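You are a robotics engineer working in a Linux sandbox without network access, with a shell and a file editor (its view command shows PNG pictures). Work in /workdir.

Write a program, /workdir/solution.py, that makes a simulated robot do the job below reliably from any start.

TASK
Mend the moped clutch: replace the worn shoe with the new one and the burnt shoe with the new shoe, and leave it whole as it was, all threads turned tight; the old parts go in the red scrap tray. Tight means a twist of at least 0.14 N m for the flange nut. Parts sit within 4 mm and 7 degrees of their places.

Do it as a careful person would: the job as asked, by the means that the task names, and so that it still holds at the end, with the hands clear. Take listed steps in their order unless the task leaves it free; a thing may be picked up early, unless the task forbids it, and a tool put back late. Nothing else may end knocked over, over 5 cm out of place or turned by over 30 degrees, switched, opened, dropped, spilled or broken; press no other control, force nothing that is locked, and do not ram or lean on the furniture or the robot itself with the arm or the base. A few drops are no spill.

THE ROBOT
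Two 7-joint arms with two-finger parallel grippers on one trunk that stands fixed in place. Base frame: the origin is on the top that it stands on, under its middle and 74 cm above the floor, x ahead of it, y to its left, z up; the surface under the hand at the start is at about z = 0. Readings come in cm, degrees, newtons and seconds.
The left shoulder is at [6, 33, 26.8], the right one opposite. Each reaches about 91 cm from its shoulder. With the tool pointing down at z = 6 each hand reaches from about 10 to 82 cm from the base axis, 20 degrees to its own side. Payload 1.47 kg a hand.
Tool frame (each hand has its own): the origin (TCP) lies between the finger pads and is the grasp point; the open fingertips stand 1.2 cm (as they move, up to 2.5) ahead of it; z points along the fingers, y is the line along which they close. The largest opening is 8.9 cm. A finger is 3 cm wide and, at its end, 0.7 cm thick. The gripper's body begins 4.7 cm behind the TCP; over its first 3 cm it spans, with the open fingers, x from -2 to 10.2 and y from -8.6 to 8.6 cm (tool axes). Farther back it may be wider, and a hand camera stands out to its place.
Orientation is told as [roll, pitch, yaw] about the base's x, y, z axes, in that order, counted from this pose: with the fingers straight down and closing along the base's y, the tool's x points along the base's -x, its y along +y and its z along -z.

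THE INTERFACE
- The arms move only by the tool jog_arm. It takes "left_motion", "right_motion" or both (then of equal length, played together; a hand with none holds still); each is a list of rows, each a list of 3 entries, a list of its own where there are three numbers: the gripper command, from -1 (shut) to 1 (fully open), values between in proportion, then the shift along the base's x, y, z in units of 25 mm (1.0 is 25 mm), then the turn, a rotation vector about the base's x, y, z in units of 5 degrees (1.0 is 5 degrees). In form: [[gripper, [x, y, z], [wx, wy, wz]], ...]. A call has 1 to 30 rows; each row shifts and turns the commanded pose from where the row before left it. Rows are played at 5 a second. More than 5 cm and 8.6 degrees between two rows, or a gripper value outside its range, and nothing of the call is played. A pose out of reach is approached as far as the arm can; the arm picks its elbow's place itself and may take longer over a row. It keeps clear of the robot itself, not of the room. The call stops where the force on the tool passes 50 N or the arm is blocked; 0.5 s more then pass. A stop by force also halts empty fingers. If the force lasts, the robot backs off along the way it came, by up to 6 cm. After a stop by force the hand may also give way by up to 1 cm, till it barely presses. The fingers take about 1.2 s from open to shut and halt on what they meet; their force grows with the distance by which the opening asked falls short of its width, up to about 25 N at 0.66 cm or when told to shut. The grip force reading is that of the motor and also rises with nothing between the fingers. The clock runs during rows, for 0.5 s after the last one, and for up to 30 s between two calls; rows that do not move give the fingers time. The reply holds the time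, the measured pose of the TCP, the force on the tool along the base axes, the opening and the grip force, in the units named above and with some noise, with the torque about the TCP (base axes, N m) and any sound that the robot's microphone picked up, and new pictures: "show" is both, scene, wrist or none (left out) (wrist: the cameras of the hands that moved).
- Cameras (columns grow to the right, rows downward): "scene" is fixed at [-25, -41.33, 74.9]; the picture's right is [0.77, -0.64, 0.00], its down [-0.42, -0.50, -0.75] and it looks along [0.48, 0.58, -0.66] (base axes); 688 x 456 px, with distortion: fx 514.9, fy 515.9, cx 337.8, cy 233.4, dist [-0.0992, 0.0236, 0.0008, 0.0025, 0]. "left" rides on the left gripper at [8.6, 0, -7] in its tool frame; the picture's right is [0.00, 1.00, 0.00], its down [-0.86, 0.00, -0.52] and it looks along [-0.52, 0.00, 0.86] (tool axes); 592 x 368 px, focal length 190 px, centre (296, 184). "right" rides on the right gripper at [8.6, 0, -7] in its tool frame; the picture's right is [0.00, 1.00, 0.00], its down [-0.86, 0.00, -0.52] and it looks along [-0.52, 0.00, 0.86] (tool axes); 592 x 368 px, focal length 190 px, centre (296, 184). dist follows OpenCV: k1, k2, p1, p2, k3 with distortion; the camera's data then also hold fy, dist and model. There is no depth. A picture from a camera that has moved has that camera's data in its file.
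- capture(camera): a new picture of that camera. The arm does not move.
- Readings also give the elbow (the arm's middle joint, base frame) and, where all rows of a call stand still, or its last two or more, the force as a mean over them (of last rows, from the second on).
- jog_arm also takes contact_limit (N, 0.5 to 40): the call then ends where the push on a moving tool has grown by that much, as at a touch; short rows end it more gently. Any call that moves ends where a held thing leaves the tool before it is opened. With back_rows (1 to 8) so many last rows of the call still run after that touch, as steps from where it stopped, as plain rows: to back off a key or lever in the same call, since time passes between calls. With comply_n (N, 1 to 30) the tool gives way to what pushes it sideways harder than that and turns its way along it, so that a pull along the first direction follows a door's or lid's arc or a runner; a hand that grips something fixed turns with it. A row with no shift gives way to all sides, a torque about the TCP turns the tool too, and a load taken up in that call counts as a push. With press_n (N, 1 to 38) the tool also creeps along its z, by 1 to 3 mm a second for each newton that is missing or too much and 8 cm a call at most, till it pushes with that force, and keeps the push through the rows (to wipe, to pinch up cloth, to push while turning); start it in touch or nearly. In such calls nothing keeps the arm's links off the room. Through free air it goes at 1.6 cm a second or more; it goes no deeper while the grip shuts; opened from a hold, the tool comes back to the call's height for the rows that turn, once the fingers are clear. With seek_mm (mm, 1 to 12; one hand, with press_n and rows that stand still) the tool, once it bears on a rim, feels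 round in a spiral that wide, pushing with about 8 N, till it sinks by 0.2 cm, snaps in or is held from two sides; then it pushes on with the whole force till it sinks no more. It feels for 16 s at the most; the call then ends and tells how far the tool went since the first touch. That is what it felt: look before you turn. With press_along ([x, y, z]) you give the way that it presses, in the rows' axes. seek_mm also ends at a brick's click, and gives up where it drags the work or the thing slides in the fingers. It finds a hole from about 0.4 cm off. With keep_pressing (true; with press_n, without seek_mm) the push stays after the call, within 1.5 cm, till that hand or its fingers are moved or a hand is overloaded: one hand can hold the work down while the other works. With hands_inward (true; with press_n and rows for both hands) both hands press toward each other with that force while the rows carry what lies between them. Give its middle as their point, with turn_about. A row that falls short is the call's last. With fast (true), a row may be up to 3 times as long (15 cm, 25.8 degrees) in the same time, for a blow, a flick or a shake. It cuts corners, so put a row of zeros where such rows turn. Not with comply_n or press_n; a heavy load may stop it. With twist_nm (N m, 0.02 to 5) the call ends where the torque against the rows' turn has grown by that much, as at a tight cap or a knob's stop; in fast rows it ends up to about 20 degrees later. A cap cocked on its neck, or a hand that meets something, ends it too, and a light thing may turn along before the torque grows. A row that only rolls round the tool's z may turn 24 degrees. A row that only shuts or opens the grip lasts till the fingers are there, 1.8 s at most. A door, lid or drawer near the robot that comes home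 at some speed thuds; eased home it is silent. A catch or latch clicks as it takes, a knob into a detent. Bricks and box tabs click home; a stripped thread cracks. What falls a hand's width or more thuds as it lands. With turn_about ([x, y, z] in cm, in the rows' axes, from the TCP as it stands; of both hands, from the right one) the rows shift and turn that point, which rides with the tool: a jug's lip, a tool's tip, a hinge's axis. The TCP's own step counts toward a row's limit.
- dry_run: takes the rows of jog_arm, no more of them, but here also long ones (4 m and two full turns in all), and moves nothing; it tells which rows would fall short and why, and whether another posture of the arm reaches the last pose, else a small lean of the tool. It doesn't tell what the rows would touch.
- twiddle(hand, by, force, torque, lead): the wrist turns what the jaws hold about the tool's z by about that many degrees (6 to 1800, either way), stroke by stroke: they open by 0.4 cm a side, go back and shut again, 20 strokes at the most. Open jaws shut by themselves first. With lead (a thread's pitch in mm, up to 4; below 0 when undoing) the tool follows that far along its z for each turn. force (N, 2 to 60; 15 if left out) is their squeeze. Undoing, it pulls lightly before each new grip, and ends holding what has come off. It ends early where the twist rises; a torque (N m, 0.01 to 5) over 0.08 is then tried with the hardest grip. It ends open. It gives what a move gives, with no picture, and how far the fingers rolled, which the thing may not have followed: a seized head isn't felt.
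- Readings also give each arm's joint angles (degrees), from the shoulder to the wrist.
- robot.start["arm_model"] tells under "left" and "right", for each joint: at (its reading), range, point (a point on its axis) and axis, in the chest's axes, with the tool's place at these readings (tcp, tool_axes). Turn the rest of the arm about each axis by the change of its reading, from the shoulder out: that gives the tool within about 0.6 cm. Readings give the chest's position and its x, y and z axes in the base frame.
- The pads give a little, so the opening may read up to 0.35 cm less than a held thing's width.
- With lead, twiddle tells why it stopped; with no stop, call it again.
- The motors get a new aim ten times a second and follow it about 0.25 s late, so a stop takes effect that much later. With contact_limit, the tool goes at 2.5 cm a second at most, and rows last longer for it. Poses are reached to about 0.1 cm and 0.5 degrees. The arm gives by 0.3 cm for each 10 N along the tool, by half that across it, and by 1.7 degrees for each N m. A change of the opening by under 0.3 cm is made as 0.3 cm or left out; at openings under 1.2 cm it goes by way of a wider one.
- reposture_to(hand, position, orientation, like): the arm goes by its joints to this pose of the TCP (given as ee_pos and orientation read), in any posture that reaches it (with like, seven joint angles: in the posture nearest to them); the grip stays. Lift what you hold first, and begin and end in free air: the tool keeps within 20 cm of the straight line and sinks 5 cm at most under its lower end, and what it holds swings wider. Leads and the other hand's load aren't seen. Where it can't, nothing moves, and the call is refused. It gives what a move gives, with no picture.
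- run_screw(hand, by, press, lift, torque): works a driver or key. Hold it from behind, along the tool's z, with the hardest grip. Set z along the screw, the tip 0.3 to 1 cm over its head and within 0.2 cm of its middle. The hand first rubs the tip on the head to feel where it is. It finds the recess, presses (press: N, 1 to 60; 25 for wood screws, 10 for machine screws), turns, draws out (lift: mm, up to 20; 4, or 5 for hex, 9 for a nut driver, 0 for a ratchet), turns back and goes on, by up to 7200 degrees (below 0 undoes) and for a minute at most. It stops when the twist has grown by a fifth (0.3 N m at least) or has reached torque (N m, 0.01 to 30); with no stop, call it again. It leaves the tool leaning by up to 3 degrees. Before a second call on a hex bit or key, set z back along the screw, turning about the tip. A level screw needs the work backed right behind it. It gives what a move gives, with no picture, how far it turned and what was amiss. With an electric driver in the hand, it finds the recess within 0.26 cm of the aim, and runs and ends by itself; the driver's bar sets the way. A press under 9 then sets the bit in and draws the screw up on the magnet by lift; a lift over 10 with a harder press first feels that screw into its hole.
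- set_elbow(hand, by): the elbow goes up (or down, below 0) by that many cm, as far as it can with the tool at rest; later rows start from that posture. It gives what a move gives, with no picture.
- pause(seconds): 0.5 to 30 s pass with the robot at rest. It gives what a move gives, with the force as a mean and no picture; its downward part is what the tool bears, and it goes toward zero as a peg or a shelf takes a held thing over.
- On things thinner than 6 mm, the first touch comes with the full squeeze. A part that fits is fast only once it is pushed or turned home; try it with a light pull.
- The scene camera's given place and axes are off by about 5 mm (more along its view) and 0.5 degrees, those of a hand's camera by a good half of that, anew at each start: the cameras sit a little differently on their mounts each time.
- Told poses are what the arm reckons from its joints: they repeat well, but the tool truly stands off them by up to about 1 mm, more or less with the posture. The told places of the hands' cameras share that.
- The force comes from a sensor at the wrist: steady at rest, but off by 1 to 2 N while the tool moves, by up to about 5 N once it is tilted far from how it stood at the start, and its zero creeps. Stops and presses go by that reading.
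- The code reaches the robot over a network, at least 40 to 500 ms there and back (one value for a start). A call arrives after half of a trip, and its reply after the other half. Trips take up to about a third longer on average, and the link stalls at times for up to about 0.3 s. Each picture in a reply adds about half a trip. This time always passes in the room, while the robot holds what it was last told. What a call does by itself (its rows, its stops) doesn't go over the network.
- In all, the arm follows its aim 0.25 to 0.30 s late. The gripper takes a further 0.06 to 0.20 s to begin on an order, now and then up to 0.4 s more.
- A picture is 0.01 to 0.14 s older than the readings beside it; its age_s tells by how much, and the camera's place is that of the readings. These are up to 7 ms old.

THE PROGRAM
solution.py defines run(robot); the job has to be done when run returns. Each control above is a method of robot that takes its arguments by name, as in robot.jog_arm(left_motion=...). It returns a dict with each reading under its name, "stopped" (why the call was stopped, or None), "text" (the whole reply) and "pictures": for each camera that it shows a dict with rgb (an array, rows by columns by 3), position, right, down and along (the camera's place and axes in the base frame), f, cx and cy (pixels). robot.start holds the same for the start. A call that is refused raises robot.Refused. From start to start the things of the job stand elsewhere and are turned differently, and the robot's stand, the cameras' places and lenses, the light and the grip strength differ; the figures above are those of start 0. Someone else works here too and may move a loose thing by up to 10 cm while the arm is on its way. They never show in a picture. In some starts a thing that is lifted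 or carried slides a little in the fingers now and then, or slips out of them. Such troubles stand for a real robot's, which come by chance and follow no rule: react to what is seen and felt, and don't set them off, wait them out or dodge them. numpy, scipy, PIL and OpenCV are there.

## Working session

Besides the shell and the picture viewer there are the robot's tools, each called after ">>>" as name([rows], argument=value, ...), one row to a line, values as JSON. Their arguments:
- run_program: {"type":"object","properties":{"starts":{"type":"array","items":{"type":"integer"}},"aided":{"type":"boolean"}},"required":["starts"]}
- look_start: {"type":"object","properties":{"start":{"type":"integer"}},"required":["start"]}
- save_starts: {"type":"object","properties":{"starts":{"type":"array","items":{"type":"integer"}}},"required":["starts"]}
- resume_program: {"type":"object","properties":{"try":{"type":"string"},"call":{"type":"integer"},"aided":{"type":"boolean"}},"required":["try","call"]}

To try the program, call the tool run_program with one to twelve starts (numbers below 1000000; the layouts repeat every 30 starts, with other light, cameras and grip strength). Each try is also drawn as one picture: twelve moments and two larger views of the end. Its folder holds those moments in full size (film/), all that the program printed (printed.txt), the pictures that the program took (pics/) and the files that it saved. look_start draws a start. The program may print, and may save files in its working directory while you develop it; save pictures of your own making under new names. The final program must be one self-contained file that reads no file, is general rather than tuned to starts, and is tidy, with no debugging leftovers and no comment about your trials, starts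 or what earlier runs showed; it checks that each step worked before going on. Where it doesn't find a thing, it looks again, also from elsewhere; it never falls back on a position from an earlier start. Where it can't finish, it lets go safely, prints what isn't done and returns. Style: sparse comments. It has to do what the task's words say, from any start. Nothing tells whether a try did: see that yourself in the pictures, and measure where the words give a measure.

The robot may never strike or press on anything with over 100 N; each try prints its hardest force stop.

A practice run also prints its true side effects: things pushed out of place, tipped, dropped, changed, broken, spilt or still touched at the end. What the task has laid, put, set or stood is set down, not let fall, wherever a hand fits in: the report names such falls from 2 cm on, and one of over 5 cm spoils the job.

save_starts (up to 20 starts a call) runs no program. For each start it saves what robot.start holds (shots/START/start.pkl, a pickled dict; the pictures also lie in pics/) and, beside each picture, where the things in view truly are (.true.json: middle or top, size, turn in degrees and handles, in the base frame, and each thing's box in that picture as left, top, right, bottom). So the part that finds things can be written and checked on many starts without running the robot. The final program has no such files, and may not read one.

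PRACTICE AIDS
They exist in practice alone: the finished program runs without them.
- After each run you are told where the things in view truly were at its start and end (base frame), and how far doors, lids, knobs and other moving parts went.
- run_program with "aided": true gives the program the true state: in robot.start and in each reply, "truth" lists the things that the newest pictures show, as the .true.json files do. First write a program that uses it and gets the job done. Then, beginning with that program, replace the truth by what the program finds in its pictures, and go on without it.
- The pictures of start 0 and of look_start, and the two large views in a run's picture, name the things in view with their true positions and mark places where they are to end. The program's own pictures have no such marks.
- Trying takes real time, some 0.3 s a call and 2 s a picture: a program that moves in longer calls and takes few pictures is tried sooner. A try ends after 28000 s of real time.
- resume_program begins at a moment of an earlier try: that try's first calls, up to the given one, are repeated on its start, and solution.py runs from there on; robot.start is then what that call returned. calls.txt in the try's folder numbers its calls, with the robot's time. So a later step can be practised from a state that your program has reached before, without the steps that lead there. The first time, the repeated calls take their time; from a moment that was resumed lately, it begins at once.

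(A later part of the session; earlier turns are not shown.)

```bash
cd /workdir && cat src/c_bench.py
```

```text
# ---------------------------------------------------------------- the bench

class Part:
    """A thing and where it is: on the bench, or riding on a holder (the clutch, the tray or the arm)."""

    def __init__(self, name, shape, offset, holder=None):
        self.name, self.shape, self.offset, self.holder = name, shape, offset, holder
        self.seat, self.grip, self.missed_at = offset, None, []

    @property
    def pose(self):
        return self.holder.pose @ self.offset if self.holder else self.offset

    @property
    def solids(self):
        T = self.pose
        return [apply(T, solid) for solid in self.shape.solids]

    @property
    def upright(self):
        """Whether it lies the right way up on the bare mat."""
        return not self.holder and self.offset[2, 3] < .2 and tilt_of(self.offset) < 3

    def place(self, T, holder=None):
        self.offset, self.holder = inv(holder.pose) @ T if holder else T, holder


ROBOT = [prism(ring(5.6), 0, 5), prism(oblong(10, 2.8) - [3, 0, 0], 0, 10.5), prism(ring(3, centre=(-2, -2, 0)), 0, 40),
         *[prism(ring(radius, centre=(6, y, 0)), 0, top) for y in (33, -33) for radius, top in ((6.6, 2), (5, 40))]]


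class Floor:
    """Heights over the bench. What is neither bare mat nor a known solid counts as a steep hill."""
    cell, corner, cells = .5, np.array([-25., -60., 0]), (220, 270)
    margins = [0, .5, 1, 1.5, 2, 3, 4]

    def __init__(self, views, solids):
        grid = np.dstack([*np.indices(self.cells) * self.cell, np.zeros(self.cells)]) + self.corner
        bare = np.max([view.sample(view.colours['mat'], grid) for view in views], 0) > .5
        known = cv2.dilate(self.stamped(np.zeros(self.cells, np.float32), solids), self.disc(2)) > 0
        unknown = cv2.morphologyEx((~bare & ~known).astype(np.uint8), cv2.MORPH_OPEN, self.disc(1))
        self.hills = 3 * self.cell * cv2.distanceTransform(unknown, cv2.DIST_L2, 5)
        self.update(solids)

    def disc(self, radius):
        return cv2.getStructuringElement(cv2.MORPH_ELLIPSE, (2 * round(radius / self.cell) + 1,) * 2)

    def index(self, points):
        cells = np.round((points[..., :2] - self.corner[:2]) / self.cell).astype(np.int32)
        return np.clip(cells, 0, np.array(self.cells, np.int32) - 1)

    def stamped(self, heights, solids):
        for solid in solids + ROBOT:
            layer = np.zeros_like(heights)
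            cv2.fillConvexPoly(layer, cv2.convexHull(self.index(solid)[:, ::-1].copy()), float(solid[:, 2].max()))
            heights = np.maximum(heights, layer)
        return heights

    def update(self, solids):
        heights = self.stamped(self.hills, solids)
        self.layers = np.array([cv2.dilate(heights, self.disc(margin)) for margin in self.margins])

    def hill(self, points):
        cells = self.index(points)
        return self.hills[cells[..., 0], cells[..., 1]]

    def unknown(self, view):
        """Mask of the pixels that look at a hill."""
        return np.any([self.hill(view.ground(z)) > z for z in (0, 2, 4, 6, 9)], 0)

    def under(self, points, margin):
        """The greatest height near each point; margin counts through the margins."""
        cells = self.index(points)
        return self.layers[margin, cells[..., 0], cells[..., 1]]

    def room(self, points):
        """How far points stay sideways from anything higher, up to 4 cm; -1 if they meet something."""
        clear = (self.under(points, slice(None)) < points[:, 2] + .1).all(1)
        return self.margins[clear.sum() - 1] if clear[0] else -1

    def crowding(self, points, shift):
        """Grows with what points would meet while they shift, and with what stands round them at the end."""
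        met = sum(np.clip(self.under(points + shift * part, 0) - points[:, 2], 0, 1).mean() for part in (.25, .5, .75, 1))
        return 5 * met + np.clip(self.under(points + shift, slice(None)) - points[:, 2], 0, 1).mean()

    def lift(self, poses, points, from_end, lowest):
        """How far each pose has to rise for its points to pass over everything, more closely near a way's ends."""
        moved = points @ poses[:, :3, :3].transpose(0, 2, 1) + poses[:, None, :3, 3]
        care = np.minimum(from_end, 3)[:, None]
        ground = self.under(moved, care.astype(int)) + .4 + .27 * care
        return (np.maximum(ground, np.minimum(lowest, 4 * from_end[:, None])) - moved[..., 2]).max(1)


class Route:
    """Ways from where the arm is to a goal. With a load they keep low and over bare mat, where a fall does no harm."""

    def __init__(self, arm, floor, load, goal):
        self.arm, self.floor, self.load = arm, floor, load
        self.ends = np.array([arm.unfold(arm.aim), arm.unfold(goal)])
        points = [hand_points(arm.width), finger_points(arm.opening or 1, 1), finger_points(arm.opening or 1, -1)]
        self.points = np.vstack(points + ([apply(load.offset, load.shape.points)] if load else []))

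    def from_end(self, way):
        return np.min([distance + angle / 8 for distance, angle in (Arm.spans(way, end) for end in self.ends)], 0)

    def heights(self, way):
        """The least height of the tool at each station."""
        return way[:, 6] + self.floor.lift(self.arm.fold(way), self.points, self.from_end(way), 3.3 if self.load else 5.5)

    def detour(self):
        """The best way through a lattice of reaches, bearings and stages of the wrist's turn."""
        stages = np.linspace(*self.ends, 2 + int(norm(np.diff(self.ends[:, 2:6], axis=0)) / 15))
        reaches = np.union1d(self.ends[:, 0], np.arange(20, 70, 2))
        bearings = np.union1d(self.ends[:, 1], np.arange(-120, 40, 3))
        lattice = np.tile(stages[:, None, None], (1, len(reaches), len(bearings), 1))
        lattice[..., 0], lattice[..., 1] = reaches[:, None], bearings
        shape, stations = lattice.shape[:3], lattice.reshape(-1, 7)
        heights = np.concatenate([self.heights(layer.reshape(-1, 7)) for layer in lattice])
        excess = heights - heights.min() if self.load else .15 * np.maximum(heights - self.ends[:, 6].max(), 0)
        toll = 1 + excess + .4 * excess ** 2 + .5 * np.maximum(23 - stations[:, 0], 0)
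        numbers = np.pad(np.arange(len(stations)).reshape(shape), 1, constant_values=-1)
        onward = np.array([np.roll(numbers, move, (0, 1, 2))[1:-1, 1:-1, 1:-1].ravel()
                           for move in itertools.product((0, -1), (-1, 0, 1), (-1, 0, 1)) if any(move)])
        here, there = np.nonzero(onward >= 0)[1], onward[onward >= 0]
        distance, angle = Arm.spans(stations[here], stations[there])
        cost = (np.hypot(distance, angle / 4) + .5 * abs(heights[here] - heights[there])) * (toll[here] + toll[there])
        first, last = (np.ravel_multi_index((stage, reaches.searchsorted(end[0]), bearings.searchsorted(end[1])), shape)
                       for stage, end in zip((0, shape[0] - 1), self.ends))
        _, before = csgraph.dijkstra(csr_matrix((cost + 1e-6, (here, there)), (len(stations),) * 2), indices=first,
                                     return_predecessors=True)
        chain = [last]
        while chain[0] != first:
            chain.insert(0, before[chain[0]])
        return stations[chain]

    def path(self, way):
        """Poses along a way, with its corners rounded, at heights that clear everything."""
        way = self.arm.pace(way, .6, 3)
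        way[1:-1] = gaussian_filter1d(way, 1.2, 0, mode='nearest')[1:-1]
        heights = np.maximum(self.heights(way), 0 if self.load else np.linspace(*self.ends[:, 6], len(way)))
        heights[[0, -1]] = self.ends[:, 6]
        rows = np.arange(len(way))
        way[:, 6] = (heights - .8 * np.maximum(abs(rows - rows[:, None]) - 1, 0)).max(1)
        way = np.vstack([self.ends[0], way, self.ends[1]])
        steps = np.minimum(1.2 + .5 * self.from_end(way[1:]), 2.5 if self.load else 4)
        return list(self.arm.fold(self.arm.pace(way, steps))[1:])

    def paths(self):
        yield self.path(self.detour())
        yield self.path(self.ends)
```

```bash
cd /workdir && cat src/d_worker.py | sed -n 1,290p
```

```text
# ---------------------------------------------------------------- handling

BENCH = (-8, 56, -40, 50)
AHEAD = pose(z=-3.2)
LOOKOUTS = [tool(26, 18, 30, 0, 31), tool(24, -6, 30, 0, 31), tool(36, -10, 29, 180), tool(36, 12, 29, 180),
            tool(33, 34, 29, 180), tool(28, 22, 29, 90), tool(16, 10, 29, 130), tool(28, -16, 29, 90)]
LEANS = [DOWN @ spin([roll, pitch, 0]) for roll in range(-52, 53, 13) for pitch in range(-65, 66, 5)]


class Worker:
    """Looks for parts and moves them with the left arm."""

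    def __init__(self, robot):
        self.robot = robot
        self.arm = Arm(robot, 'left')
        self.camera_error = EYE
        self.parts, self.chance = [], np.random.default_rng(0)
        self.floor = self.plate = self.held_by = None

    @property
    def load(self):
        return next((part for part in self.parts if part.holder is self.arm), None)

    def solids(self, but=()):
        return [solid for part in self.parts if part not in but and part.holder not in but for solid in part.solids]

    def look(self):
        picture = self.robot.capture(camera='left')['pictures']['left']
        return View(picture, self.camera_error, self.arm.pose, self.arm.width)

    # ---- getting about

    def glide(self, goal, end=None):
        arm = self.arm
        self.floor.update(self.solids(but=[arm]))
        with suppress(FellShort):
            for path in Route(arm, self.floor, self.load, goal).paths():
                low = max(T[2, 3] for T in path) < max(30, goal[2, 3], arm.z) + 2
                awkward = tilt_of(goal @ DOWN) > 35 and max(map(arm.strain, path)) > max(arm.strain(arm.aim), 20) + 10
                if low and not awkward and arm.reaches(path + ([] if end is None else line(goal, end))):
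                    note('   path', len(path), ' '.join('%.0f' % T[2, 3] for T in path) if self.load else '')
                    arm.follow(path)
                    note('   at', fmt(arm.pose), arm.reading('joint angles').round())
                    return True
        return False

    def rise(self, z):
        """Goes up to z at least; after the first few cm the tool also turns straight down."""
        arm = self.arm
        clear, top = raised(arm.aim, np.clip(z - arm.z, 0, 3)), at_height(level(arm.aim), max(arm.z, z)) @ DOWN
        with suppress(FellShort):
            arm.follow(line(arm.aim, clear) + line(clear, top))

    def straighten(self):
        """Brings the elbow upright again, at the nearest place that is easy for the arm."""
        arm = self.arm
        self.floor.update(self.solids(but=[arm]))
        easy = arm.over(arm.aim, arm.z, np.clip(arm.roll(arm.aim), -130, 130), 24)
        lift = self.floor.lift(easy[None], Route(arm, self.floor, self.load, easy).points, np.array([9]), 3.3)[0]
        easy = raised(easy, max(lift + 2, 0))
        with suppress(FellShort):
            if arm.swivel < 110 and self.glide(easy):
                return arm.reposture(easy)
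        self.rise(28)
        arm.reposture(arm.over(self.plate.pose, 30))

    def travel(self, goal, end=None):
        """Goes to goal over everything in the way; False if goal, or end after it, is out of reach."""
        if self.arm.swivel < (65 if self.load else 40) and self.glide(goal, end):
            return True
        if self.arm.swivel < 15:
            return False
        self.straighten()
        return self.glide(goal, end)

    def must_travel(self, goal):
        if not self.travel(goal):
            raise Mishap('there is no way to a place that the hand has to get to')

    def overviews(self):
        """Pictures of the whole bench from above."""
        arm = self.arm
        self.rise(30)
        if not self.load:
            arm.opening = OPEN
        arm.reposture(LOOKOUTS[0])
        for lookout in LOOKOUTS:
            path = arm.sweep(lookout, 4.5)
            if arm.reaches(path):
                arm.follow(path)
                yield self.look()

    # ---- finding things

    def sightings(self, shape, views, area=BENCH, height=0., cell=.3):
        """Distinct poses at which the views show a shape, the surest first."""
        found = []
        for view in views:
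            for score, T in spot(shape, view, area, height, cell):
                hiding = [apply(T, solid) for solid in shape.solids + shape.covers]
                fit = Fit([(shape, EYE)], [view], T, (.5, .5, 0, 0, 0, 6), hiding, (4, 3, 2, 1.5))
                if fit.good:
                    found.append((score * fit.share ** 2, fit.pose))
        ranked = [T for _, T in sorted(found, key=lambda sighting: -sighting[0])]
        return [T for k, T in enumerate(ranked) if all(apart(T, other) > shape.spacing / 2 for other in ranked[:k])]

    def refit(self, part, views, spread, reaches=(6, 4, 2.5, 1.5)):
        """Corrects the pose of a part that is about where it is thought to be."""
        fit = Fit([(part.shape, EYE)], views, part.pose, spread, self.solids(), reaches)
        note('refit', part.name, fit, part.pose)
        if fit.good:
            part.place(fit.pose, part.holder)
        return fit.good

    def sight_clutch(self):
        """Takes a picture and sets the clutch where it is for the arm's present posture."""
        view = self.look()
        self.refit(self.plate, [view], (.1, .1, .07, 0, 0, .1))
        return view

    def sight_load(self, view):
        """Finds how the held part sits in the fingers."""
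        part, pinch = self.load, self.arm.pose @ pose(z=1.7)
        offset = inv(pinch) @ part.pose
        for slide in itertools.product((0, .6, -.6), [0], (0, .5), [0], (0, 10, -10), [0]):
            fit = Fit([(part.shape, offset)], [view], pinch @ nudge(slide), part.shape.play, part.solids,
                      (10, 7, 4, 2.5, 1.5))
            note('held', part.name, fit, pinch)
            if fit.good:
                part.place(fit.pose @ offset, self.arm)
                return True
        return False

    def recognise(self, part, view, reach):
        """Looks in one picture for a loose part within reach of where it was."""
        shape, was = part.shape, part.pose
        if self.refit(part, [view], (.4, .4, .03, 0, 0, 4)):
            return True
        x, y = was[:2, 3]
        twins = [other.pose for other in self.parts if other.shape is shape and other is not part]
        area = (max(x - reach, BENCH[0]), min(x + reach, BENCH[1]), max(y - reach, BENCH[2]), min(y + reach, BENCH[3]))
        for T in self.sightings(shape, [view], area):
            if all(apart(T, twin) > shape.spacing / 2 for twin in twins):
                part.place(pose(*T[:3, 3], yaw_of(was) + wrap(yaw_of(T) - yaw_of(was), shape.period)))
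                note('   moved', part.name, fmt(was), fmt(part.pose))
                return True
        return False

    def search(self, part):
        if not any(self.recognise(part, view, 99) for view in self.overviews()):
            raise Mishap(f'the {part.name} is not to be seen')

    def circle(self, T, height, rolls, back=0.):
        """Pictures of a place from several sides."""
        stations = (self.arm.over(T, height, roll, 23) @ pose(x=back) for roll in rolls)
        return [self.look() for station in stations if self.travel(station)]

    def evidence(self, part, view):
        """For each of the part's hues, how much each pixel speaks for that hue of the part being there."""
        others = [other for other in self.parts if other is not part]
        known, unknown = view.cover(self.solids(but=[part]) + ROBOT), self.floor.unknown(view)
        bare, images = ~known & ~unknown, []
        for hue in part.shape.hues:
            alike = view.cover([s for other in others if hue in other.shape.hues for s in other.solids] + ROBOT, 2)
            has = cv2.morphologyEx(view.colours[hue], cv2.MORPH_CLOSE, np.ones((4, 4), np.uint8))
            has = np.maximum(has, .8 * bare * (1 - view.colours['mat']))
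            sure = np.select([alike, unknown], [.05, .1 if hue == 'plain' else .4], 1)
            if hue in PLATE.hues:
                plate = view.cover([apply(self.plate.pose, oblong(4.9, 6.7, .8))], 0)
                plate &= ~view.cover([s for other in others if other is not self.plate for s in other.solids])
                has, sure = np.where(plate, has * view.unlike(plate), has), np.where(plate, 1, sure)
            images.append(np.where(view.fingers, 0, has * sure - (1 - has) * np.where(bare, 1, .5)).astype(np.float32))
        return images

    def rested(self, shape, T):
        """A pose near T at which a shape lies still on the bare mat, or T where it leans on something."""
        up = max(shape.rests, key=lambda up: up @ T[2, :3])
        turn = np.degrees(np.cross(T[:3, :3] @ up, [0, 0, 1]))
        middle, body = apply(T, shape.middle), apply(T, shape.points)
        level_pose = pose(*middle) @ spin(turn) @ pose(*-middle) @ T
        level_pose = raised(level_pose, -apply(level_pose, shape.points)[:, 2].min())
        moved = abs(apply(level_pose, shape.points) - body)[:, 2].max()
        return level_pose if moved < (.35 if self.floor.under(body, 1).any() else .8) else T

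    def examine(self, part, views, reach):
        """Finds how a fallen part lies within reach of where it is thought to be, and how sure that is."""
        shape = part.shape
        self.floor.update(self.solids(but=[part]))
        evidence, found = [self.evidence(part, view) for view in views], []
        for tilt in (0, 90, 180):
            guess, score = match_outline(shape, views, evidence, part.pose, reach, self.floor, tilt)
            for T in (self.rested(shape, guess @ alike) for alike in shape.lookalikes):
                fit = Fit([(shape, EYE)], views, T, (.3, .3, .3, 5, 5, 5), self.solids(but=[part]), (4, 3, 2, 1.5))
                T = self.rested(shape, fit.pose) if fit.good else T
                doubts = (fit.share < .6 and abs(T[2, 2]) > .9) + sum(T[2, :3] @ was[2, :3] > .7 for was in part.missed_at)
                found.append((score + .5 * max(fit.share - .55, 0) * fit.good - .08 * doubts, score, T))
        _, score, T = max(found, key=lambda option: option[0])
        return T, score

    def locate(self, part):
        """Finds a part that may have fallen anywhere: near where it was, on the whole bench, or about the clutch."""
        was, sides, best, sure = at_height(level(part.pose), 0), (130, 45, -45, -130), None, .08
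        self.rise(19)
        self.arm.opening = OPEN
        for centre, views, reach, doubt in ((was, lambda: self.circle(was, 19, sides), 22, 0),
                                            (was, self.overviews, 45, .15),
                                            (self.plate.pose, lambda: self.circle(self.plate.pose, 17, sides, 4), 10, 0)):
            part.place(centre)
            views = list(views())
            T, score = self.examine(part, views, reach) if len(views) > 1 else (None, 0)
            if score - doubt > sure:
                best, sure = T, score - doubt
            if sure > .3:
                break
        if best is not None:
            part.place(best)
            if not part.upright or part.shape in (NUT, SPRING) or sure < .3:
                body = apply(best, part.shape.points)
                views = self.circle(pose(*body.mean(0)), max(body[:, 2].max() + 7, 13), (-130, -65, 0, 65, 130), 3)
                best, sure = self.examine(part, views, 3) if len(views) > 2 else (best, sure)
        part.place(best if sure > .08 else was)
        if sure <= .08:
            raise Mishap(f'the {part.name} is not to be seen')

    # ---- picking up and putting down

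    def approach(self, part, grips, rise):
        """Brings the hand to rise before the best of the grips that can be had, and returns that grip, if any."""
        arm, options = self.arm, []
        self.floor.update(self.solids(but=[part, part.holder or part]))
        for grip in grips:
            T = part.pose @ grip.pose
            room = self.floor.room(apply(T, grip.hand))
            if room >= 0 and arm.strain(T) < 50:
                options.append((grip.cost + arm.strain(T) + 20 * (grip is not part.grip) + 14 / (room + .25), grip))
        for cost, grip in sorted(options, key=lambda option: option[0])[:30]:
            T, arm.opening = part.pose @ grip.pose, grip.opening
            if self.travel(raised(T @ AHEAD, rise - 3.2), T):
                note('approach', part.name, cost, len(options), grip.width, fmt(T))
                return grip
        return None

    def grasp(self, part, grip):
        """Goes down over the part and shuts the fingers; backs off if it is not between them."""
        arm, hover, goal = self.arm, self.arm.aim, part.pose @ grip.pose
        above = at_height(goal @ AHEAD, arm.z)
        arm.follow(line(arm.aim, above) + line(above, goal @ AHEAD, .5), contact_limit=5)
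        arm.settle(goal @ AHEAD, .07)
        arm.lower(goal, 4, .35)
        offset, short = inv(arm.pose) @ part.pose, arm.z - goal[2, 3]
        if short < .4 and abs(arm.grip(0) - grip.width) < .6 and arm.width > .1:
            arm.held_width, part.holder, part.offset, self.held_by = arm.width, arm, offset, grip
            part.missed_at = []
            note('gripped', part.name, arm.width, short, arm.reading('wrist_force'))
            return True
        note('missed', part.name, arm.width, short)
        part.missed_at.append(part.pose)
        arm.grip(grip.opening)
        arm.follow(line(arm.aim, arm.aim @ AHEAD, .8) + line(arm.aim @ AHEAD, hover))
        return False

    @cached_property
    def leans(self):
        """The leans of the tool that the arm can take over the mat."""
        places = [pose(*self.arm.shoulder + polar(32, -45)[:2], 4, yaw) for yaw in range(0, 360, 15)]
        return np.array([lean for lean in LEANS if min(self.arm.strain(T @ lean) for T in places) < 11])

    def righted(self, shape, grip, hand, most=66):
        """The pose on the mat, about the origin, that is nearest to upright with the tool leaning by less than most."""
        if tilt_of(grip @ DOWN) < min(most, 30) and apply(grip, hand)[:, 2].min() > -.2:
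            return EYE
        poses = self.leans @ inv(grip)
        bottom = (poses[:, 2, :3] @ shape.points.T).min(1) + poses[:, 2, 3]
        gap = np.maximum(bottom - (self.leans[:, 2, :3] @ hand.T).min(1), 0)
        lean = np.degrees(np.arccos(np.clip(-self.leans[:, 2, 2], -1, 1)))
        slope = np.maximum(abs(poses[:, 2, 0]), abs(self.leans[:, 2, 1]))
        unfit = np.sum([gap > shape.fall, lean > most, slope > shape.slope], 0)
        k = np.argmin(np.arccos(np.clip(poses[:, 2, 2], -1, 1)) + .1 * gap + 9 * unfit)
        return pose(*-apply(poses[k], shape.points).mean(0)[:2], gap[k] - bottom[k]) @ poses[k]

    def odd_grips(self, part):
        """Grips for a part that lies anyhow, those that let it be turned upright being the cheaper."""
        (skin, normals), T = part.shape.skin, part.pose
        middle, skin = skin.mean(0), skin[normals[:, 2] > -.9]
        on_pad = [*itertools.product((1.1, .7, .4), (0, .7, -.7)), (.3, 1.22), (.3, -1.22)]
        for (point, axis, width), side, lean, (depth, off) in itertools.product(
                part.shape.pinches, (1, -1), (0, 15, -15, 28, -28, 45, -45), on_pad):
            x, y, z = side * T[:3, :3] @ axis
```

```bash
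cd /workdir && cat src/d_worker.py | sed -n 291,520p
```

```text
            if abs(z) < .65:
                opening = max(width + 1.3, 2.2)
                hand = tool(*apply(T, point), np.degrees(np.arctan2(-x, y))) @ spin([np.degrees(np.arcsin(-z)), 0, 0])
                hand = hand @ spin([0, lean, 0]) @ pose(x=off, z=depth - fingertip(width))
                along, across, ahead = apply(inv(hand) @ T, skin).T
                struck = (abs(along) < 1.6) & (ahead < fingertip(width)) & (abs(abs(across) - opening / 2 - 1) < 1.2)
                if not struck.any() and ahead.min() > -4 and self.floor.room(apply(hand, hand_points(width))) >= 0:
                    grip = Grip(inv(T) @ hand, width, opening)
                    tilt = tilt_of(self.righted(part.shape, grip.pose, grip.hand))
                    grip.cost = (.2 * abs(lean) + 35 * abs(z) - 12 * depth + 4 * abs(off) + 2 * norm(middle - point)
                                 + .3 * tilt + 12 * (tilt > 39) + 35 * (tilt > max(39, tilt_of(T) - 47)))
                    yield grip

    def drag(self, part):
        """Moves a part that leaves no room for the fingers into the open, from behind or else by pressing on it."""
        skin, tip, strokes = apply(part.pose, part.shape.skin[0][:400]), fingertip(0), {}
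        top = skin[np.argmax(skin[:, 2] - .5 * norm(skin[:, :2] - skin.mean(0)[:2], axis=1))]
        fingers = np.vstack([finger_points(0, side) for side in (1, -1)])
        for way in ring(1, n=12):
            cost = 30 * self.floor.crowding(skin, 3.5 * way) + self.chance.uniform(0, 20)
            for back, yaw, lean in itertools.product((0, 1.3, 2, 3, 4), range(0, 360, 30), (0, 15, -15, 30, -30)):
                hand = tool(*top - back * way - [0, 0, .6 * (back > 0)], yaw, lean) @ pose(1.3 * np.sign(lean), 0, -tip)
                along, across, ahead = apply(inv(hand), skin).T
                struck = (abs(along) < 1.6) & (ahead < tip) & (abs(across) < .8 + .7 * np.minimum(tip - ahead, 2))
                swept = (abs(np.cross(way, skin - top)[:, 2]) < .7) & (skin[:, 2] > top[2] - .5) & ((top - skin) @ way > back - 2.5)
                if not back or swept.any() and not struck.any():
                    shift = (3.5 + (back > 0)) * way
                    crowding = self.floor.crowding(apply(hand, fingers), shift)
                    touch = Grip(inv(part.pose) @ hand, 0, 0, cost + 60 * crowding + .5 * abs(lean) + 30 * (back == 0))
                    strokes[touch] = shift, back == 0
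        arm, touch = self.arm, self.approach(part, strokes, 5)
        if not touch:
            raise Mishap(f'the {part.name} is out of reach')
        goal, (shift, pressing) = part.pose @ touch.pose, strokes[touch]
        arm.follow(line(arm.aim, raised(goal, 1.5), .8), contact_limit=4)
        arm.lower(raised(goal, -.8 * pressing), 2)
        options = dict(press_n=3, press_along=[0, 0, -1]) if pressing else dict(contact_limit=8)
        arm.play(line(arm.aim, pose(*shift) @ arm.aim, .25), **options)
        note('dragged', part.name, shift, pressing, fmt(goal), fmt(arm.pose), arm.reply['stopped'])
        arm.go(raised(arm.aim, 3), .6)

    def make_room(self, part):
        """Takes away a loose part that is in the way of the fingers, or else moves the part itself."""
        body = apply(part.pose, part.shape.points)
        for other in self.parts:
            if other is not part and other.upright and other.shape.grips:
                if cdist(body, apply(other.pose, other.shape.points)).min() < 2.5:
                    grip = self.approach(other, other.shape.grips, 6.5)
                    if grip and self.refit(other, [self.look()], (.4, .4, .03, 0, 0, 4)) and self.grasp(other, grip):
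                        self.draw(other)
                        return self.park(other)
        self.drag(part)

    def pick(self, part):
        """Picks a loose part up, if possible with its own grip."""
        for _ in range(10):
            grip, was = part.upright and self.approach(part, part.shape.grips, 6.5), part.pose
            if grip and self.recognise(part, self.look(), 13):
                shift, rotation = difference(was @ grip.pose, part.pose @ grip.pose)
                if norm(shift) < 1.2 and norm(rotation) < 10 and self.grasp(part, grip):
                    return
                if len(part.missed_at) < 2:
                    continue
            elif grip:
                part.missed_at.append(was)
            else:
                self.floor.update(self.solids(but=[part]))
                grip = self.approach(part, list(self.odd_grips(part)), 5)
                if not grip:
                    self.make_room(part)
                elif self.grasp(part, grip):
                    return self.draw(part)
            self.locate(part)
        raise Mishap(f'the {part.name} could not be picked up')

    def reach_for(self, part, grips, rise):
        """Hovers over a part on the clutch and takes a close look."""
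        part.grip = self.approach(part, grips, rise)
        if not part.grip:
            raise Mishap(f'the {part.name} is out of reach')
        self.refit(part, [self.sight_clutch()], (.1, .1, .03, 0, 0, 2), (3, 2, 1.5))

    def draw(self, part):
        """Lifts the held part straight off what it lies on."""
        rise = part.shape.rise + .5 if apart(part.pose, self.plate.pose) < 6 else 2
        if self.arm.follow(line(self.arm.aim, raised(self.arm.aim, rise), .35), contact_limit=20):
            self.release(part, part.pose)
            raise Mishap(f'the {part.name} is stuck')

    def lift_off(self, part):
        for _ in range(3):
            self.reach_for(part, part.shape.grips[:part.shape.seated_grips], 6)
            if self.grasp(part, part.grip):
                return self.draw(part)
        raise Mishap(f'the {part.name} could not be gripped')

    def fetch(self, part):
        """Gets the part in hand from wherever it is."""
        if part.holder is self.plate:
            self.lift_off(part)
        elif part is not self.load:
            self.pick(part)

    def release(self, part, T, holder=None):
        part.place(T, holder)
        self.arm.grip(self.held_by.opening)
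        with suppress(FellShort):
            self.arm.follow(line(self.arm.aim, raised(self.arm.aim @ pose(z=-2.5), .5), .6))

    def let_go(self):
        """After a slip: lowers what may still hang in the fingers, and finds the part."""
        arm, part = self.arm, self.load
        part.place(part.pose)
        width = arm.grip(0)
        if width > .15:
            arm.lower(at_height(arm.aim, 3), 3, .4)
            arm.grip(min(width + 1.5, OPEN))
        self.locate(part)

    def set_down(self, part, place, holder=None):
        """Lowers the held part till it stands; False if it meets something too early."""
        arm, hover = self.arm, self.arm.aim
        goal = place @ inv(part.offset)
        if arm.follow(line(arm.aim, raised(goal, 1.2), .4), contact_limit=4):
            arm.go(hover)
            return False
        if tilt_of(place) < 3:
            arm.lower(raised(goal, -.8), 2.5, .18)
        else:  # the force reading wanders while the tool leans far
            arm.lower(goal, 7, .18)
        note('set down', part.name, arm.z - goal[2, 3], fmt(part.pose), fmt(arm.pose))
        self.release(part, pose(*part.pose[:2, 3] - place[:2, 3]) @ place, holder)
        return True

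    def carry(self, part, *rankings):
        """Carries the held part over the first place in the rankings that is in reach, and returns that place."""
        for places in rankings:
            within = (T for T in places if self.arm.strain(T @ inv(part.offset)) < 12)
            for place in itertools.islice(within, 16):
                goal = place @ inv(part.offset)
                if self.travel(raised(goal, 3.5), goal):
                    return place
        raise Mishap(f'there is no place for the {part.name}')

    def places(self, part, rest):
        """Places on free mat for the held part to rest at, the best first, with room for the hand to take it again."""
        arm, floor, hand, upright, ranked = self.arm, self.floor, rest @ inv(part.offset), tilt_of(rest) < 3, []
        own = part.grip or part.shape.grips[0]
        points = np.vstack([apply(rest, part.shape.points), apply(hand, self.held_by.hand),
                            part.shape.points, apply(own.pose, hand_points(own.opening))]) + [0, 0, .05]
        for x, y in itertools.product(range(10, 52, 2), range(-36, 44, 2)):
            reach, from_other_arm = arm.bearing(pose(x, y))[0], arm.bearing(pose(x, -y))[0]
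            if 23 < reach < 66 and from_other_arm > 22 and floor.room(np.array([[x, y, 0.]])) == 4:
                cost = .3 * apart(pose(x, y), self.plate.pose)
                if not upright:
                    cramped = (floor.under(ring(10.5, centre=(x, y, 0)), 2) > 7).mean()
                    cost = 60 * cramped + .3 * abs(reach - 42) + self.chance.uniform(0, 8)
                for turn in range(-180, 180, 30 if upright else 15):
                    T = pose(x, y, 0, yaw_of(arm.pose) - yaw_of(hand) + turn)
                    room = floor.room(apply(T, points))
                    if room > 0:
                        ranked.append((cost + 30 / room + abs(turn) / 90, T))
        for _, T in sorted(ranked, key=lambda option: option[0]):
            if not upright or arm.strain(T @ own.pose) < 4:
                yield T @ rest

    def park(self, part):
        """Sets the held part down on free mat, as near to upright as may be."""
        rests = [self.righted(part.shape, inv(part.offset), self.held_by.hand, most) for most in (66, 50, 15)]
        taken = []
        for _ in range(4):
            self.floor.update(self.solids(but=[self.arm]) + taken)
            place = self.carry(part, *(self.places(part, rest) for rest in rests))
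            if self.set_down(part, place):
                if self.held_by not in part.shape.grips:
                    self.locate(part)
                elif not part.upright:
                    part.place(at_height(level(part.pose), 0))
                return
            taken += [apply(place, prism(ring(6), 0, 3))]
        raise Mishap(f'the {part.name} could not be set down')

    def insert(self, part, seat):
        """Lowers the held part onto its seat on the clutch; True if it has gone home."""
        arm, shape = self.arm, part.shape
        self.must_travel(raised(self.plate.pose @ seat @ inv(part.offset), shape.rise + .7))
        for miss in [np.zeros(3)] * 2 + list(ring(.13, n=4)):
            if not self.sight_load(self.sight_clutch()) and miss.any():
                break
            goal = pose(*miss) @ self.plate.pose @ seat @ inv(part.offset)
            arm.settle(raised(goal, shape.rise))
            note('insert', part.name, fmt(goal), fmt(arm.pose))
            arm.lower(raised(goal, -.25), shape.push, .15 if shape.rise < 3 else .25)
            note('   down', arm.z - goal[2, 3], fmt(arm.pose), arm.reading('wrist_force'), arm.reading('moment'))
            if arm.z < goal[2, 3] + shape.home:
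                return True
            arm.follow(line(arm.aim, raised(goal, shape.rise + .4), .5))
        return False

    def bring_home(self, part, seat):
        """Ends with the part held on its seat; if the grip is of no use, it is set down and gripped anew."""
        for _ in range(8):
            self.fetch(part)
            if self.held_by is part.grip and self.insert(part, seat):
                return
            self.park(part)
        raise Mishap(f'the {part.name} does not go into its place')

    def sits(self, part, seat, turn=5.):
        """Checks from two sides that a part lies on its seat, and notes where it is."""
        views = self.circle(self.plate.pose, 16, (45, -45))
        if not views:
            raise Mishap('the clutch is not to be seen')
        self.refit(self.plate, views, (.1, .1, .07, 0, 0, .1))
        seen = self.refit(part, views, (.15, .15, .3, 4, 4, 3))
        error = inv(seat) @ part.offset
        note('sits', part.name, fmt(error))
        if not seen or error[2, 3] > .4 or tilt_of(error) > 5 + 7 * (part.shape is SPRING):
            self.locate(part)
            return False
        part.offset = at_height(level(part.offset), seat[2, 3])
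        self.refit(part, views, (.1, .1, .03, 0, 0, 2), (3, 2, 1.5))
        note('     ', part.name, fmt(inv(seat) @ part.offset))
        return apart(seat, part.offset) < .3 and abs(wrap(yaw_of(part.offset) - yaw_of(seat))) < turn
```

```bash
cd /workdir && cat src/e_repair.py src/f_run.py src/dev.py
```

```text
# ---------------------------------------------------------------- the repair

BELL_SEAT, NUT_SEAT = pose(z=3.56), pose(z=8.6)
SHOE_SEATS = [pose(z=3.5, yaw=yaw) for yaw in (-90, 90)]
SPRING_SEATS = [pose(yaw=yaw) @ pose(y=2.728, z=5.34) for yaw in (-5, 175)]
SWING = 45.
THREAD, PITCH, TORQUE = .85, 1.25, .22


def swung(angle):
    """A shoe's move as it swings out about its pin."""
    return pose(*PIVOT, -angle) @ pose(*-PIVOT)


class Repair(Worker):
    def add(self, name, shape, offset, holder=None):
        self.parts.append(Part(name, shape, offset, holder))
        return self.parts[-1]

    def survey(self):
        right = Arm(self.robot, 'right')
        right.go(at_height(right.aim, 36))
        right.reposture(tool(38, -38, 36, 180))
        self.views = []
        for view in self.overviews():
            self.views.append(view)
            if len(self.views) >= 5:
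                plates, trays, shoes = (self.sightings(shape, self.views, cell=.4) for shape in (PLATE, TRAY, SHOE))
                if plates and trays and len(shoes) > 1:
                    break
        else:
            raise Mishap('the clutch, the tray and two new shoes are not all to be seen')
        self.plate = self.add('clutch', PLATE, pose(*plates[0][:3, 3], wrap(yaw_of(plates[0]), 180)))
        self.tray = self.add('scrap tray', TRAY, trays[0])
        self.new = [self.add('new shoe', SHOE, T) for T in shoes[:2]]
        self.old = [self.add('old shoe', OLD_SHOE, seat, self.plate) for seat in SHOE_SEATS]
        self.springs = [self.add('spring', SPRING, seat, self.plate) for seat in SPRING_SEATS]
        self.bell = self.add('bell', BELL, BELL_SEAT, self.plate)
        self.nut = self.add('nut', NUT, NUT_SEAT, self.plate)
        self.add('carrier', CARRIER, EYE, self.plate)
        self.floor = Floor(self.views, self.solids())

    def calibrate(self):
        """Finds how the hand camera sits on its mount from four sides of the clutch."""
        views = self.circle(self.plate.pose, 17, (135, 45, -45, -135))
        members = [(PLATE, EYE), (BELL, BELL_SEAT), (NUT, NUT_SEAT)]
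        fit = views and Fit(members, views, self.plate.pose, (1, 1, 0, 0, 0, 3), self.solids(),
                            (10, 8, 6, 4, 2.5, 1.5, 1.5), (.3,) * 6)
        if len(views) < 3 or not fit.good:
            raise Mishap('the clutch does not look as it should')
        note('calibrated', len(views), fit, self.plate.pose, fit.mount[:3, 3], difference(EYE, fit.mount)[1])
        self.camera_error = fit.mount
        self.plate.place(fit.pose)
        for view in self.views:
            view.camera = view.camera @ fit.mount
        for part in [self.tray] + self.new:
            self.refit(part, self.views, (.5, .5, 0, 0, 0, 3))

    def undo_nut(self):
        """Unscrews the nut two turns at a time, each from the far side of the wrist's range."""
        arm, nut = self.arm, self.nut
        self.reach_for(nut, sorted(NUT.grips, key=lambda grip: abs(arm.roll(nut.pose @ grip.pose) + 90))[:1], 3.5)
        start = nut.pose @ nut.grip.pose
        arm.settle(raised(start, 2))
        arm.lower(start)
        for turns in range(2, 20, 2):
            stopped = arm.call('twiddle', hand=arm.hand, by=-720, force=30, lead=-PITCH)
            note('twiddle', stopped, fmt(arm.pose), arm.width, arm.reading('joint angles').round())
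            if 'come off' in stopped:
                arm.opening, arm.held_width, self.held_by = 0, arm.width, nut.grip
                nut.holder, nut.offset = arm, inv(nut.grip.pose)
                return self.draw(nut)
            arm.follow(arm.sweep(raised(start, min(turns * PITCH / 10, THREAD)), 1))
        raise Mishap('the nut does not come off')

    def put_aside(self, part):
        if part is self.nut and part.holder is self.plate:
            self.undo_nut()
        for _ in range(8):
            if part.upright:
                return
            self.fetch(part)
            self.park(part)
        raise Mishap(f'the {part.name} does not come to lie upright')

    def tell_shoes_apart(self):
        """Puts the worn shoe first: the burnt one is the darker."""
        self.must_travel(self.arm.over(self.plate.pose, 17))
        view = self.sight_clutch()
        faces = {shoe: apply(shoe.pose, SHOE.face)[None] for shoe in self.old}
        self.old.sort(key=lambda shoe: -np.median(view.sample(view.light, faces[shoe])))
        note('shades', [float(np.median(view.sample(view.light, faces[shoe]))) for shoe in self.old], fmt(self.old[0].pose))
        self.old[0].name, self.old[1].name = 'worn shoe', 'burnt shoe'

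    def swing(self, shoe, end):
        """Swings a shoe about its pin to an angle, lifting it a little by its free post."""
        arm = self.arm

        def pinch(angle, side, lift=0.):
            return self.plate.pose @ shoe.seat @ swung(angle) @ tool(*POSTS[1, :2], 4.55 + lift, side)

        def angle():
            return wrap(yaw_of(shoe.seat) - yaw_of(shoe.offset))

        sides = sorted((156.25, -23.75), key=lambda side: max(arm.strain(pinch(a, side)) for a in (0, SWING)))
        for _ in range(3):
            arm.opening = 2.
            side = next((side for side in sides if self.travel(pinch(angle(), side, 4.5), pinch(end, side))), None)
            if side is None:
                raise Mishap(f'the {shoe.name} is out of reach')
            self.refit(shoe, [self.sight_clutch()], (.1, .1, .1, 2, 2, 3))
            start = angle()
            arm.settle(pinch(start, side, 1.4), .08)
            arm.lower(pinch(start, side))
            done = .25 < arm.grip(0) < .7
            if done:
                path = [pinch(a, side, .3) for a in np.linspace(start, end, 2 + int(abs(end - start) / 3.5))]
                done = not arm.follow(line(arm.aim, path[0], .15) + path, contact_limit=12)
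                if done:
                    arm.settle(pinch(end, side, .3), limit=4)
                    arm.lower(pinch(end, side, .08), 5)
                shoe.offset = shoe.seat @ swung(end + wrap(yaw_of(pinch(end, side)) - yaw_of(arm.pose)))
            note('swung', done, start, arm.width, fmt(arm.pose), fmt(pinch(end, side)), arm.reading('wrist_force'))
            arm.grip(2.)
            arm.follow(line(arm.aim, raised(arm.aim, 2), .6))
            if done:
                return
        raise Mishap(f'the {shoe.name} does not swing on its pin')

    def scrap(self, shoe):
        """Lays the held shoe in the tray, as far back as it goes."""
        grip, hand = inv(shoe.offset), self.held_by.hand
        rest = self.righted(shoe.shape, grip, hand, 30 if tilt_of(grip @ DOWN) < 30 else 1)
        rest = pose(*-apply(rest, shoe.shape.points).mean(0)[:2]) @ rest
        points = np.vstack([shoe.shape.points, apply(grip, hand)])
        for _ in range(5):
            self.floor.update(self.solids(but=[self.arm]))
            ranked = []
            for x, y, yaw in itertools.product(np.arange(-6, 6.1, .5), (-2, -1, 0, 1, 2), range(0, 360, 15)):
                T = self.tray.pose @ pose(x, y, .4, yaw) @ rest
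                room = self.floor.room(apply(T, points))
                if room > 0:
                    ranked.append((6 / min(room, 1) - apply(T, shoe.shape.points)[:, 0].min(), T))
            place = self.carry(shoe, (T for _, T in sorted(ranked, key=lambda option: option[0])))
            was, view = self.tray.pose, self.look()
            if self.held_by in SHOE.grips:
                self.sight_load(view)
            if not self.refit(self.tray, [view], (.4, .4, 0, 0, 0, 3), (14, 9, 6, 4, 2.5, 1.5)):
                self.search(self.tray)
            elif self.set_down(shoe, self.tray.pose @ inv(was) @ place, self.tray):
                return
        raise Mishap(f'the {shoe.name} could not be laid in the tray')

    def remove_shoe(self, k):
        shoe = self.old[k]
        if shoe.holder is self.plate and abs(wrap(yaw_of(shoe.seat) - yaw_of(shoe.offset)) - SWING) > 4:
            self.swing(shoe, SWING)
        if shoe.holder is not self.tray:
            try:
                self.fetch(shoe)
            except Mishap:
                if shoe.holder or (abs(apply(inv(self.tray.pose) @ shoe.pose, shoe.shape.points)) > [9.6, 7.6, 4]).any():
                    raise
                return shoe.place(shoe.pose, self.tray)
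            self.scrap(shoe)

    def fit_shoe(self, k):
        shoe = self.new[k]
        shoe.seat, shoe.grip = self.old[k].seat, self.old[k].grip
        for _ in range(4):
            if shoe.holder is not self.plate:
                self.bring_home(shoe, shoe.seat @ swung(SWING))
                self.release(shoe, shoe.pose, self.plate)
            self.swing(shoe, 0)
            if self.sits(shoe, shoe.seat, 1.3):
                return
        raise Mishap('a new shoe does not sit right')

    def refit_part(self, part, seat):
        for _ in range(4):
            self.bring_home(part, seat)
            self.release(part, self.plate.pose @ seat, self.plate)
            if self.sits(part, seat):
                return
        raise Mishap(f'the {part.name} does not sit right')

    def fit_spring(self, k):
        spring = self.springs[k]
        posts = np.vstack([apply(shoe.offset, POSTS) for shoe in self.new])
        ends = np.array([posts[norm(posts - eye, axis=1).argmin()] for eye in apply(spring.seat, SPRING.eyes)])
        x, y, _ = ends[0] - ends[1]
        note('span', np.hypot(x, y))
        self.refit_part(spring, pose(*ends.mean(0)[:2], spring.seat[2, 3], np.degrees(np.arctan2(y, x))))

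    def tighten_nut(self):
        """Screws the nut down from the start of its thread; True if it has come to be tight on the bell."""
        arm, nut, start = self.arm, self.nut, self.arm.aim
        arm.held_width = 0
        for _ in range(8):
            stopped = arm.call('twiddle', hand=arm.hand, by=720, force=30, lead=PITCH, torque=TORQUE)
            note('twiddle', stopped, fmt(arm.pose), arm.width, arm.reading('joint angles').round())
            arm.opening, gap = nut.grip.opening, arm.z - (self.plate.pose @ nut.seat @ inv(nut.offset))[2, 3]
            if stopped or gap < -.3:
                break
            arm.follow(arm.sweep(at_height(start, arm.z), 1))
        note('gap', gap)
        self.release(nut, at_height(level(nut.pose), nut.seat[2, 3] + max(gap, 0)), self.plate)
        return 'torque asked for' in stopped and gap < .3

    def fit_nut(self):
        arm, nut = self.arm, self.nut
        starts = [raised(nut.seat, THREAD) @ pose(yaw=yaw) for yaw in range(0, 360, 60)]
        for _ in range(3):
            if nut.holder is self.plate:
                self.undo_nut()
            self.bring_home(nut, min(starts, key=lambda T: abs(arm.roll(self.plate.pose @ T @ nut.grip.pose) - 90)))
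            if self.tighten_nut():
                return
        raise Mishap('the nut is not tight')

    def steps(self):
        yield 'finding the parts', self.survey
        yield 'measuring the clutch', self.calibrate
        for part in [self.nut, self.bell] + self.springs:
            yield f'taking the {part.name} off', partial(self.put_aside, part)
        yield 'telling the old shoes apart', self.tell_shoes_apart
        for k, old in enumerate(self.old):
            yield f'scrapping the {old.name}', partial(self.remove_shoe, k)
            yield f'fitting a new shoe for the {old.name}', partial(self.fit_shoe, k)
        for k in (0, 1):
            yield 'hooking a spring on', partial(self.fit_spring, k)
        yield 'putting the bell on', partial(self.refit_part, self.bell, BELL_SEAT)
        yield 'tightening the nut', self.fit_nut

    def persist(self, step):
        """Does a step; goes on with it after a slip, and tries once more after another mishap."""
        slips, retries = 6, 1
        while True:
            try:
                return step()
            except Dropped:
                note('DROPPED', self.load.name, fmt(self.load.pose), self.arm.width)
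                slips -= 1
                self.let_go()
                if not slips:
                    raise
            except Mishap as mishap:
                note('MISHAP', repr(mishap))
                retries -= 1
                if retries < 0 or not self.floor:
                    raise
                self.rise(16)

    def withdraw(self):
        """Puts down what is still in the hand and takes the hand clear."""
        if self.load:
            with suppress(Mishap, self.robot.Refused):
                self.park(self.load)
        if self.load:
            self.arm.lower(at_height(self.arm.aim, 2.6), 3, .4)
            self.release(self.load, self.load.pose)
        self.rise(24)


def run(robot):
    repair = Repair(robot)
    steps = repair.steps()
    for name, step in steps:
        try:
            repair.persist(step)
        except (Mishap, robot.Refused) as reason:
            rest = [later for later, _ in steps] if repair.floor else ['the whole repair']
            print(f'Stopped because {reason}. Not done: {"; ".join([name] + rest)}.')
            break
    else:
        print('The clutch has both new shoes, its nut is tight, and the old shoes are in the tray.')
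    with suppress(Mishap, robot.Refused):
        repair.withdraw()


import builtins, pickle, base64, traceback, time, zlib
LOG = open('log.txt', 'w')
CALLS = [0]
CLOCK = [0.]
TRUTH = {}
def fmt(T):
    lean = difference(level(T) @ (DOWN if T[2, 2] < 0 else np.eye(4)), T)[1]
    return '(%.2f %.2f %.2f y%.1f t%.1f,%.1f)' % (*T[:3, 3], yaw_of(T), lean[0], lean[1])
def note(*a):
    out, a = [], list(a)
    while a:
        x = a.pop(0)
        if isinstance(x, Fit):
            T = a.pop(0); s, r = difference(T, x.pose)
            if T[2, 2] < 0: s, r = T[:3, :3].T @ s, T[:3, :3].T @ r
            x = '%s n%d %.2f d%s r%s' % ('ok' if x.good else 'BAD', x.count, x.share, s.round(2), r.round(1))
        elif isinstance(x, np.ndarray): x = x.round(2)
        elif isinstance(x, float): x = round(x, 2)
        elif isinstance(x, str): x = x.replace('\n', ' | ')
        out.append(x)
    builtins.print('[%d %.0f]' % (CALLS[0], CLOCK[0]), *out, file=LOG, flush=True)
class Spy:
    def __init__(self, robot): self.r = robot; self.start = robot.start; self.Refused = robot.Refused
    def __getattr__(self, name):
        def call(**k):
            CALLS[0] += 1
            job = JOB[0]
            if name == 'jog_arm' and SLIP and job.load and job.arm.held_width and 'contact_limit' not in k and len(k['left_motion']) > 7 and SLIPS.get(id(job.load), 0) < SLIP[0] and RNG.random() < SLIP[1]:
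                n = RNG.integers(1, min(len(k['left_motion']), SLIP[2])); SLIPS[id(job.load)] = SLIPS.get(id(job.load), 0) + 1
                rows = k['left_motion'][:n + 3]
                for row in rows[n:]: row[0] = min(1., 2 * (job.arm.width + .8) / OPEN - 1)
                self.r.jog_arm(left_motion=rows); k = dict(left_motion=[[-1, [0, 0, 0], [0, 0, 0]]] * 2); CALLS[0] += 1
                note('INJECT', job.load.name, int(n))
            reply = getattr(self.r, name)(**k)
            CLOCK[0] = reply.get('t', CLOCK[0])
            if name == 'capture' and k['camera'] == 'left':
                arm = JOB[0].arm
                pickle.dump((reply['pictures']['left'], arm.pose, arm.width, JOB[0].camera_error, [(p.name, type(p.shape).__name__, p.pose, getattr(p.holder, 'name', 'arm' if p.holder else None)) for p in JOB[0].parts], reply.get('truth')), open('c%03d.pkl' % CALLS[0], 'wb'))
                TRUTH['t'] = reply.get('truth')
            if name == 'dry_run' and 'fall short' in reply['text']: note('   short:', reply['text'].split('(row')[1][:70].replace('\n', ' '))
            if name == 'jog_arm' and reply['stopped'] and 'contact_limit' not in k: note('   STOP', reply['stopped'][:70], reply['left_ee_pos'], reply['left_width'])
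            if name != 'capture' and name != 'dry_run' and 'sound' in reply['text'].lower(): note('   SOUND', [l for l in reply['text'].split('\n') if 'sound' in l.lower()])
            return reply
        return call
_examine = Worker.examine
def examine(self, part, views, reach):
    pickle.dump(dict(views=[(v.rgb.astype(np.uint8), v.camera, v.focal, v.centre, v.fingers) for v in views], reach=reach, k=self.parts.index(part), hills=self.floor.hills.astype(np.float16), truth=TRUTH.get('t'),
                     parts=[(p.name, type(p.shape).__name__, p.pose) for p in self.parts]), open('e%03d.pkl' % CALLS[0], 'wb'))
    T, ok = _examine(self, part, views, reach)
    mid = apply(T, (part.shape.points.min(0) + part.shape.points.max(0)) / 2)
    true = [t for t in TRUTH.get('t') or [] if part.name in t['name'] and 'centre' in t]
    true = min(true, key=lambda t: norm(mid - t['centre'])) if true else None
    note('   found', part.name, ok, mid, 'yaw %.0f tilt %.0f' % (yaw_of(T), tilt_of(T)), 'TRUE', true and (true['centre'], true['yaw'], true.get('tilt')))
    return T, ok
Worker.examine = examine
JOB = [None]
SLIP, SLIPS, RNG = None, {}, np.random.default_rng()
SHAPES = dict(CARRIER=CARRIER, PLATE=PLATE, TRAY=TRAY, SHOE=SHOE, OLD_SHOE=OLD_SHOE, SPRING=SPRING, NUT=NUT, BELL=BELL)
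def save(job, k):
    P = job.parts
    def ref(v):
        if isinstance(v, Part): return ('part', P.index(v))
        if isinstance(v, list) and v and isinstance(v[0], Part): return ('parts', [P.index(p) for p in v])
        return ('plain', v)
    d = dict(step=k, calls=CALLS[0], start={n: job.robot.start[n] for n in ('arm_model', 'chest position', 'chest axes')},
             arm={n: v for n, v in vars(job.arm).items() if n in ('aim', 'opening', 'held_width')},
             hills=job.floor.hills.astype(np.float16),
             parts=[(p.name, [n for n, s in SHAPES.items() if s is p.shape][0], p.offset, p.seat,
                     None if p.grip is None else p.shape.grips.index(p.grip),
                     'arm' if p.holder is job.arm else P.index(p.holder) if p.holder else None) for p in P],
             rest={n: ref(v) for n, v in vars(job).items() if n not in ('robot', 'arm', 'parts', 'floor', 'views', 'held_by', 'chance')})
    open('state%02d.txt' % k, 'w').write('%d\n%s' % (CALLS[0], base64.b64encode(zlib.compress(pickle.dumps(d))).decode()))
def restore(robot, text):
    d = pickle.loads(zlib.decompress(base64.b64decode(text)))
    CALLS[0] = d['calls']
    robot.start = {**robot.pause(seconds=.5), **d['start']}
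    job = Repair(robot); vars(job.arm).update(d['arm'])
    for name, shape, offset, seat, grip, _ in d['parts']:
        p = job.add(name, SHAPES[shape], offset); p.seat = seat; p.grip = None if grip is None else p.shape.grips[grip]
    for p, row in zip(job.parts, d['parts']): p.holder = job.arm if row[5] == 'arm' else None if row[5] is None else job.parts[row[5]]
    for n, (kind, v) in d['rest'].items(): setattr(job, n, job.parts[v] if kind == 'part' else [job.parts[i] for i in v] if kind == 'parts' else v)
    job.camera_error = getattr(job, 'mount', job.camera_error)
    job.floor = Floor.__new__(Floor); job.floor.hills = d['hills'].astype(np.float32); job.floor.update(job.solids())
    return job, d['step'] + 1
def run(robot):
    robot = Spy(robot); t0 = time.time()
    job, first = restore(robot, STATE) if STATE else (Repair(robot), 0)
    JOB[0] = job
    try:
        for k, (name, step) in enumerate(job.steps()):
            if first <= k <= LAST:
                note('=====', k, name, 'real %.0f' % (time.time() - t0))
                job.persist(step); save(job, k)
        job.withdraw(); note('END', 'real %.0f' % (time.time() - t0)); print('END')
    except Exception as e:
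        note('FAILED', repr(e), [(f.name, f.lineno) for f in traceback.extract_tb(e.__traceback__)]); print('FAILED', repr(e))
```

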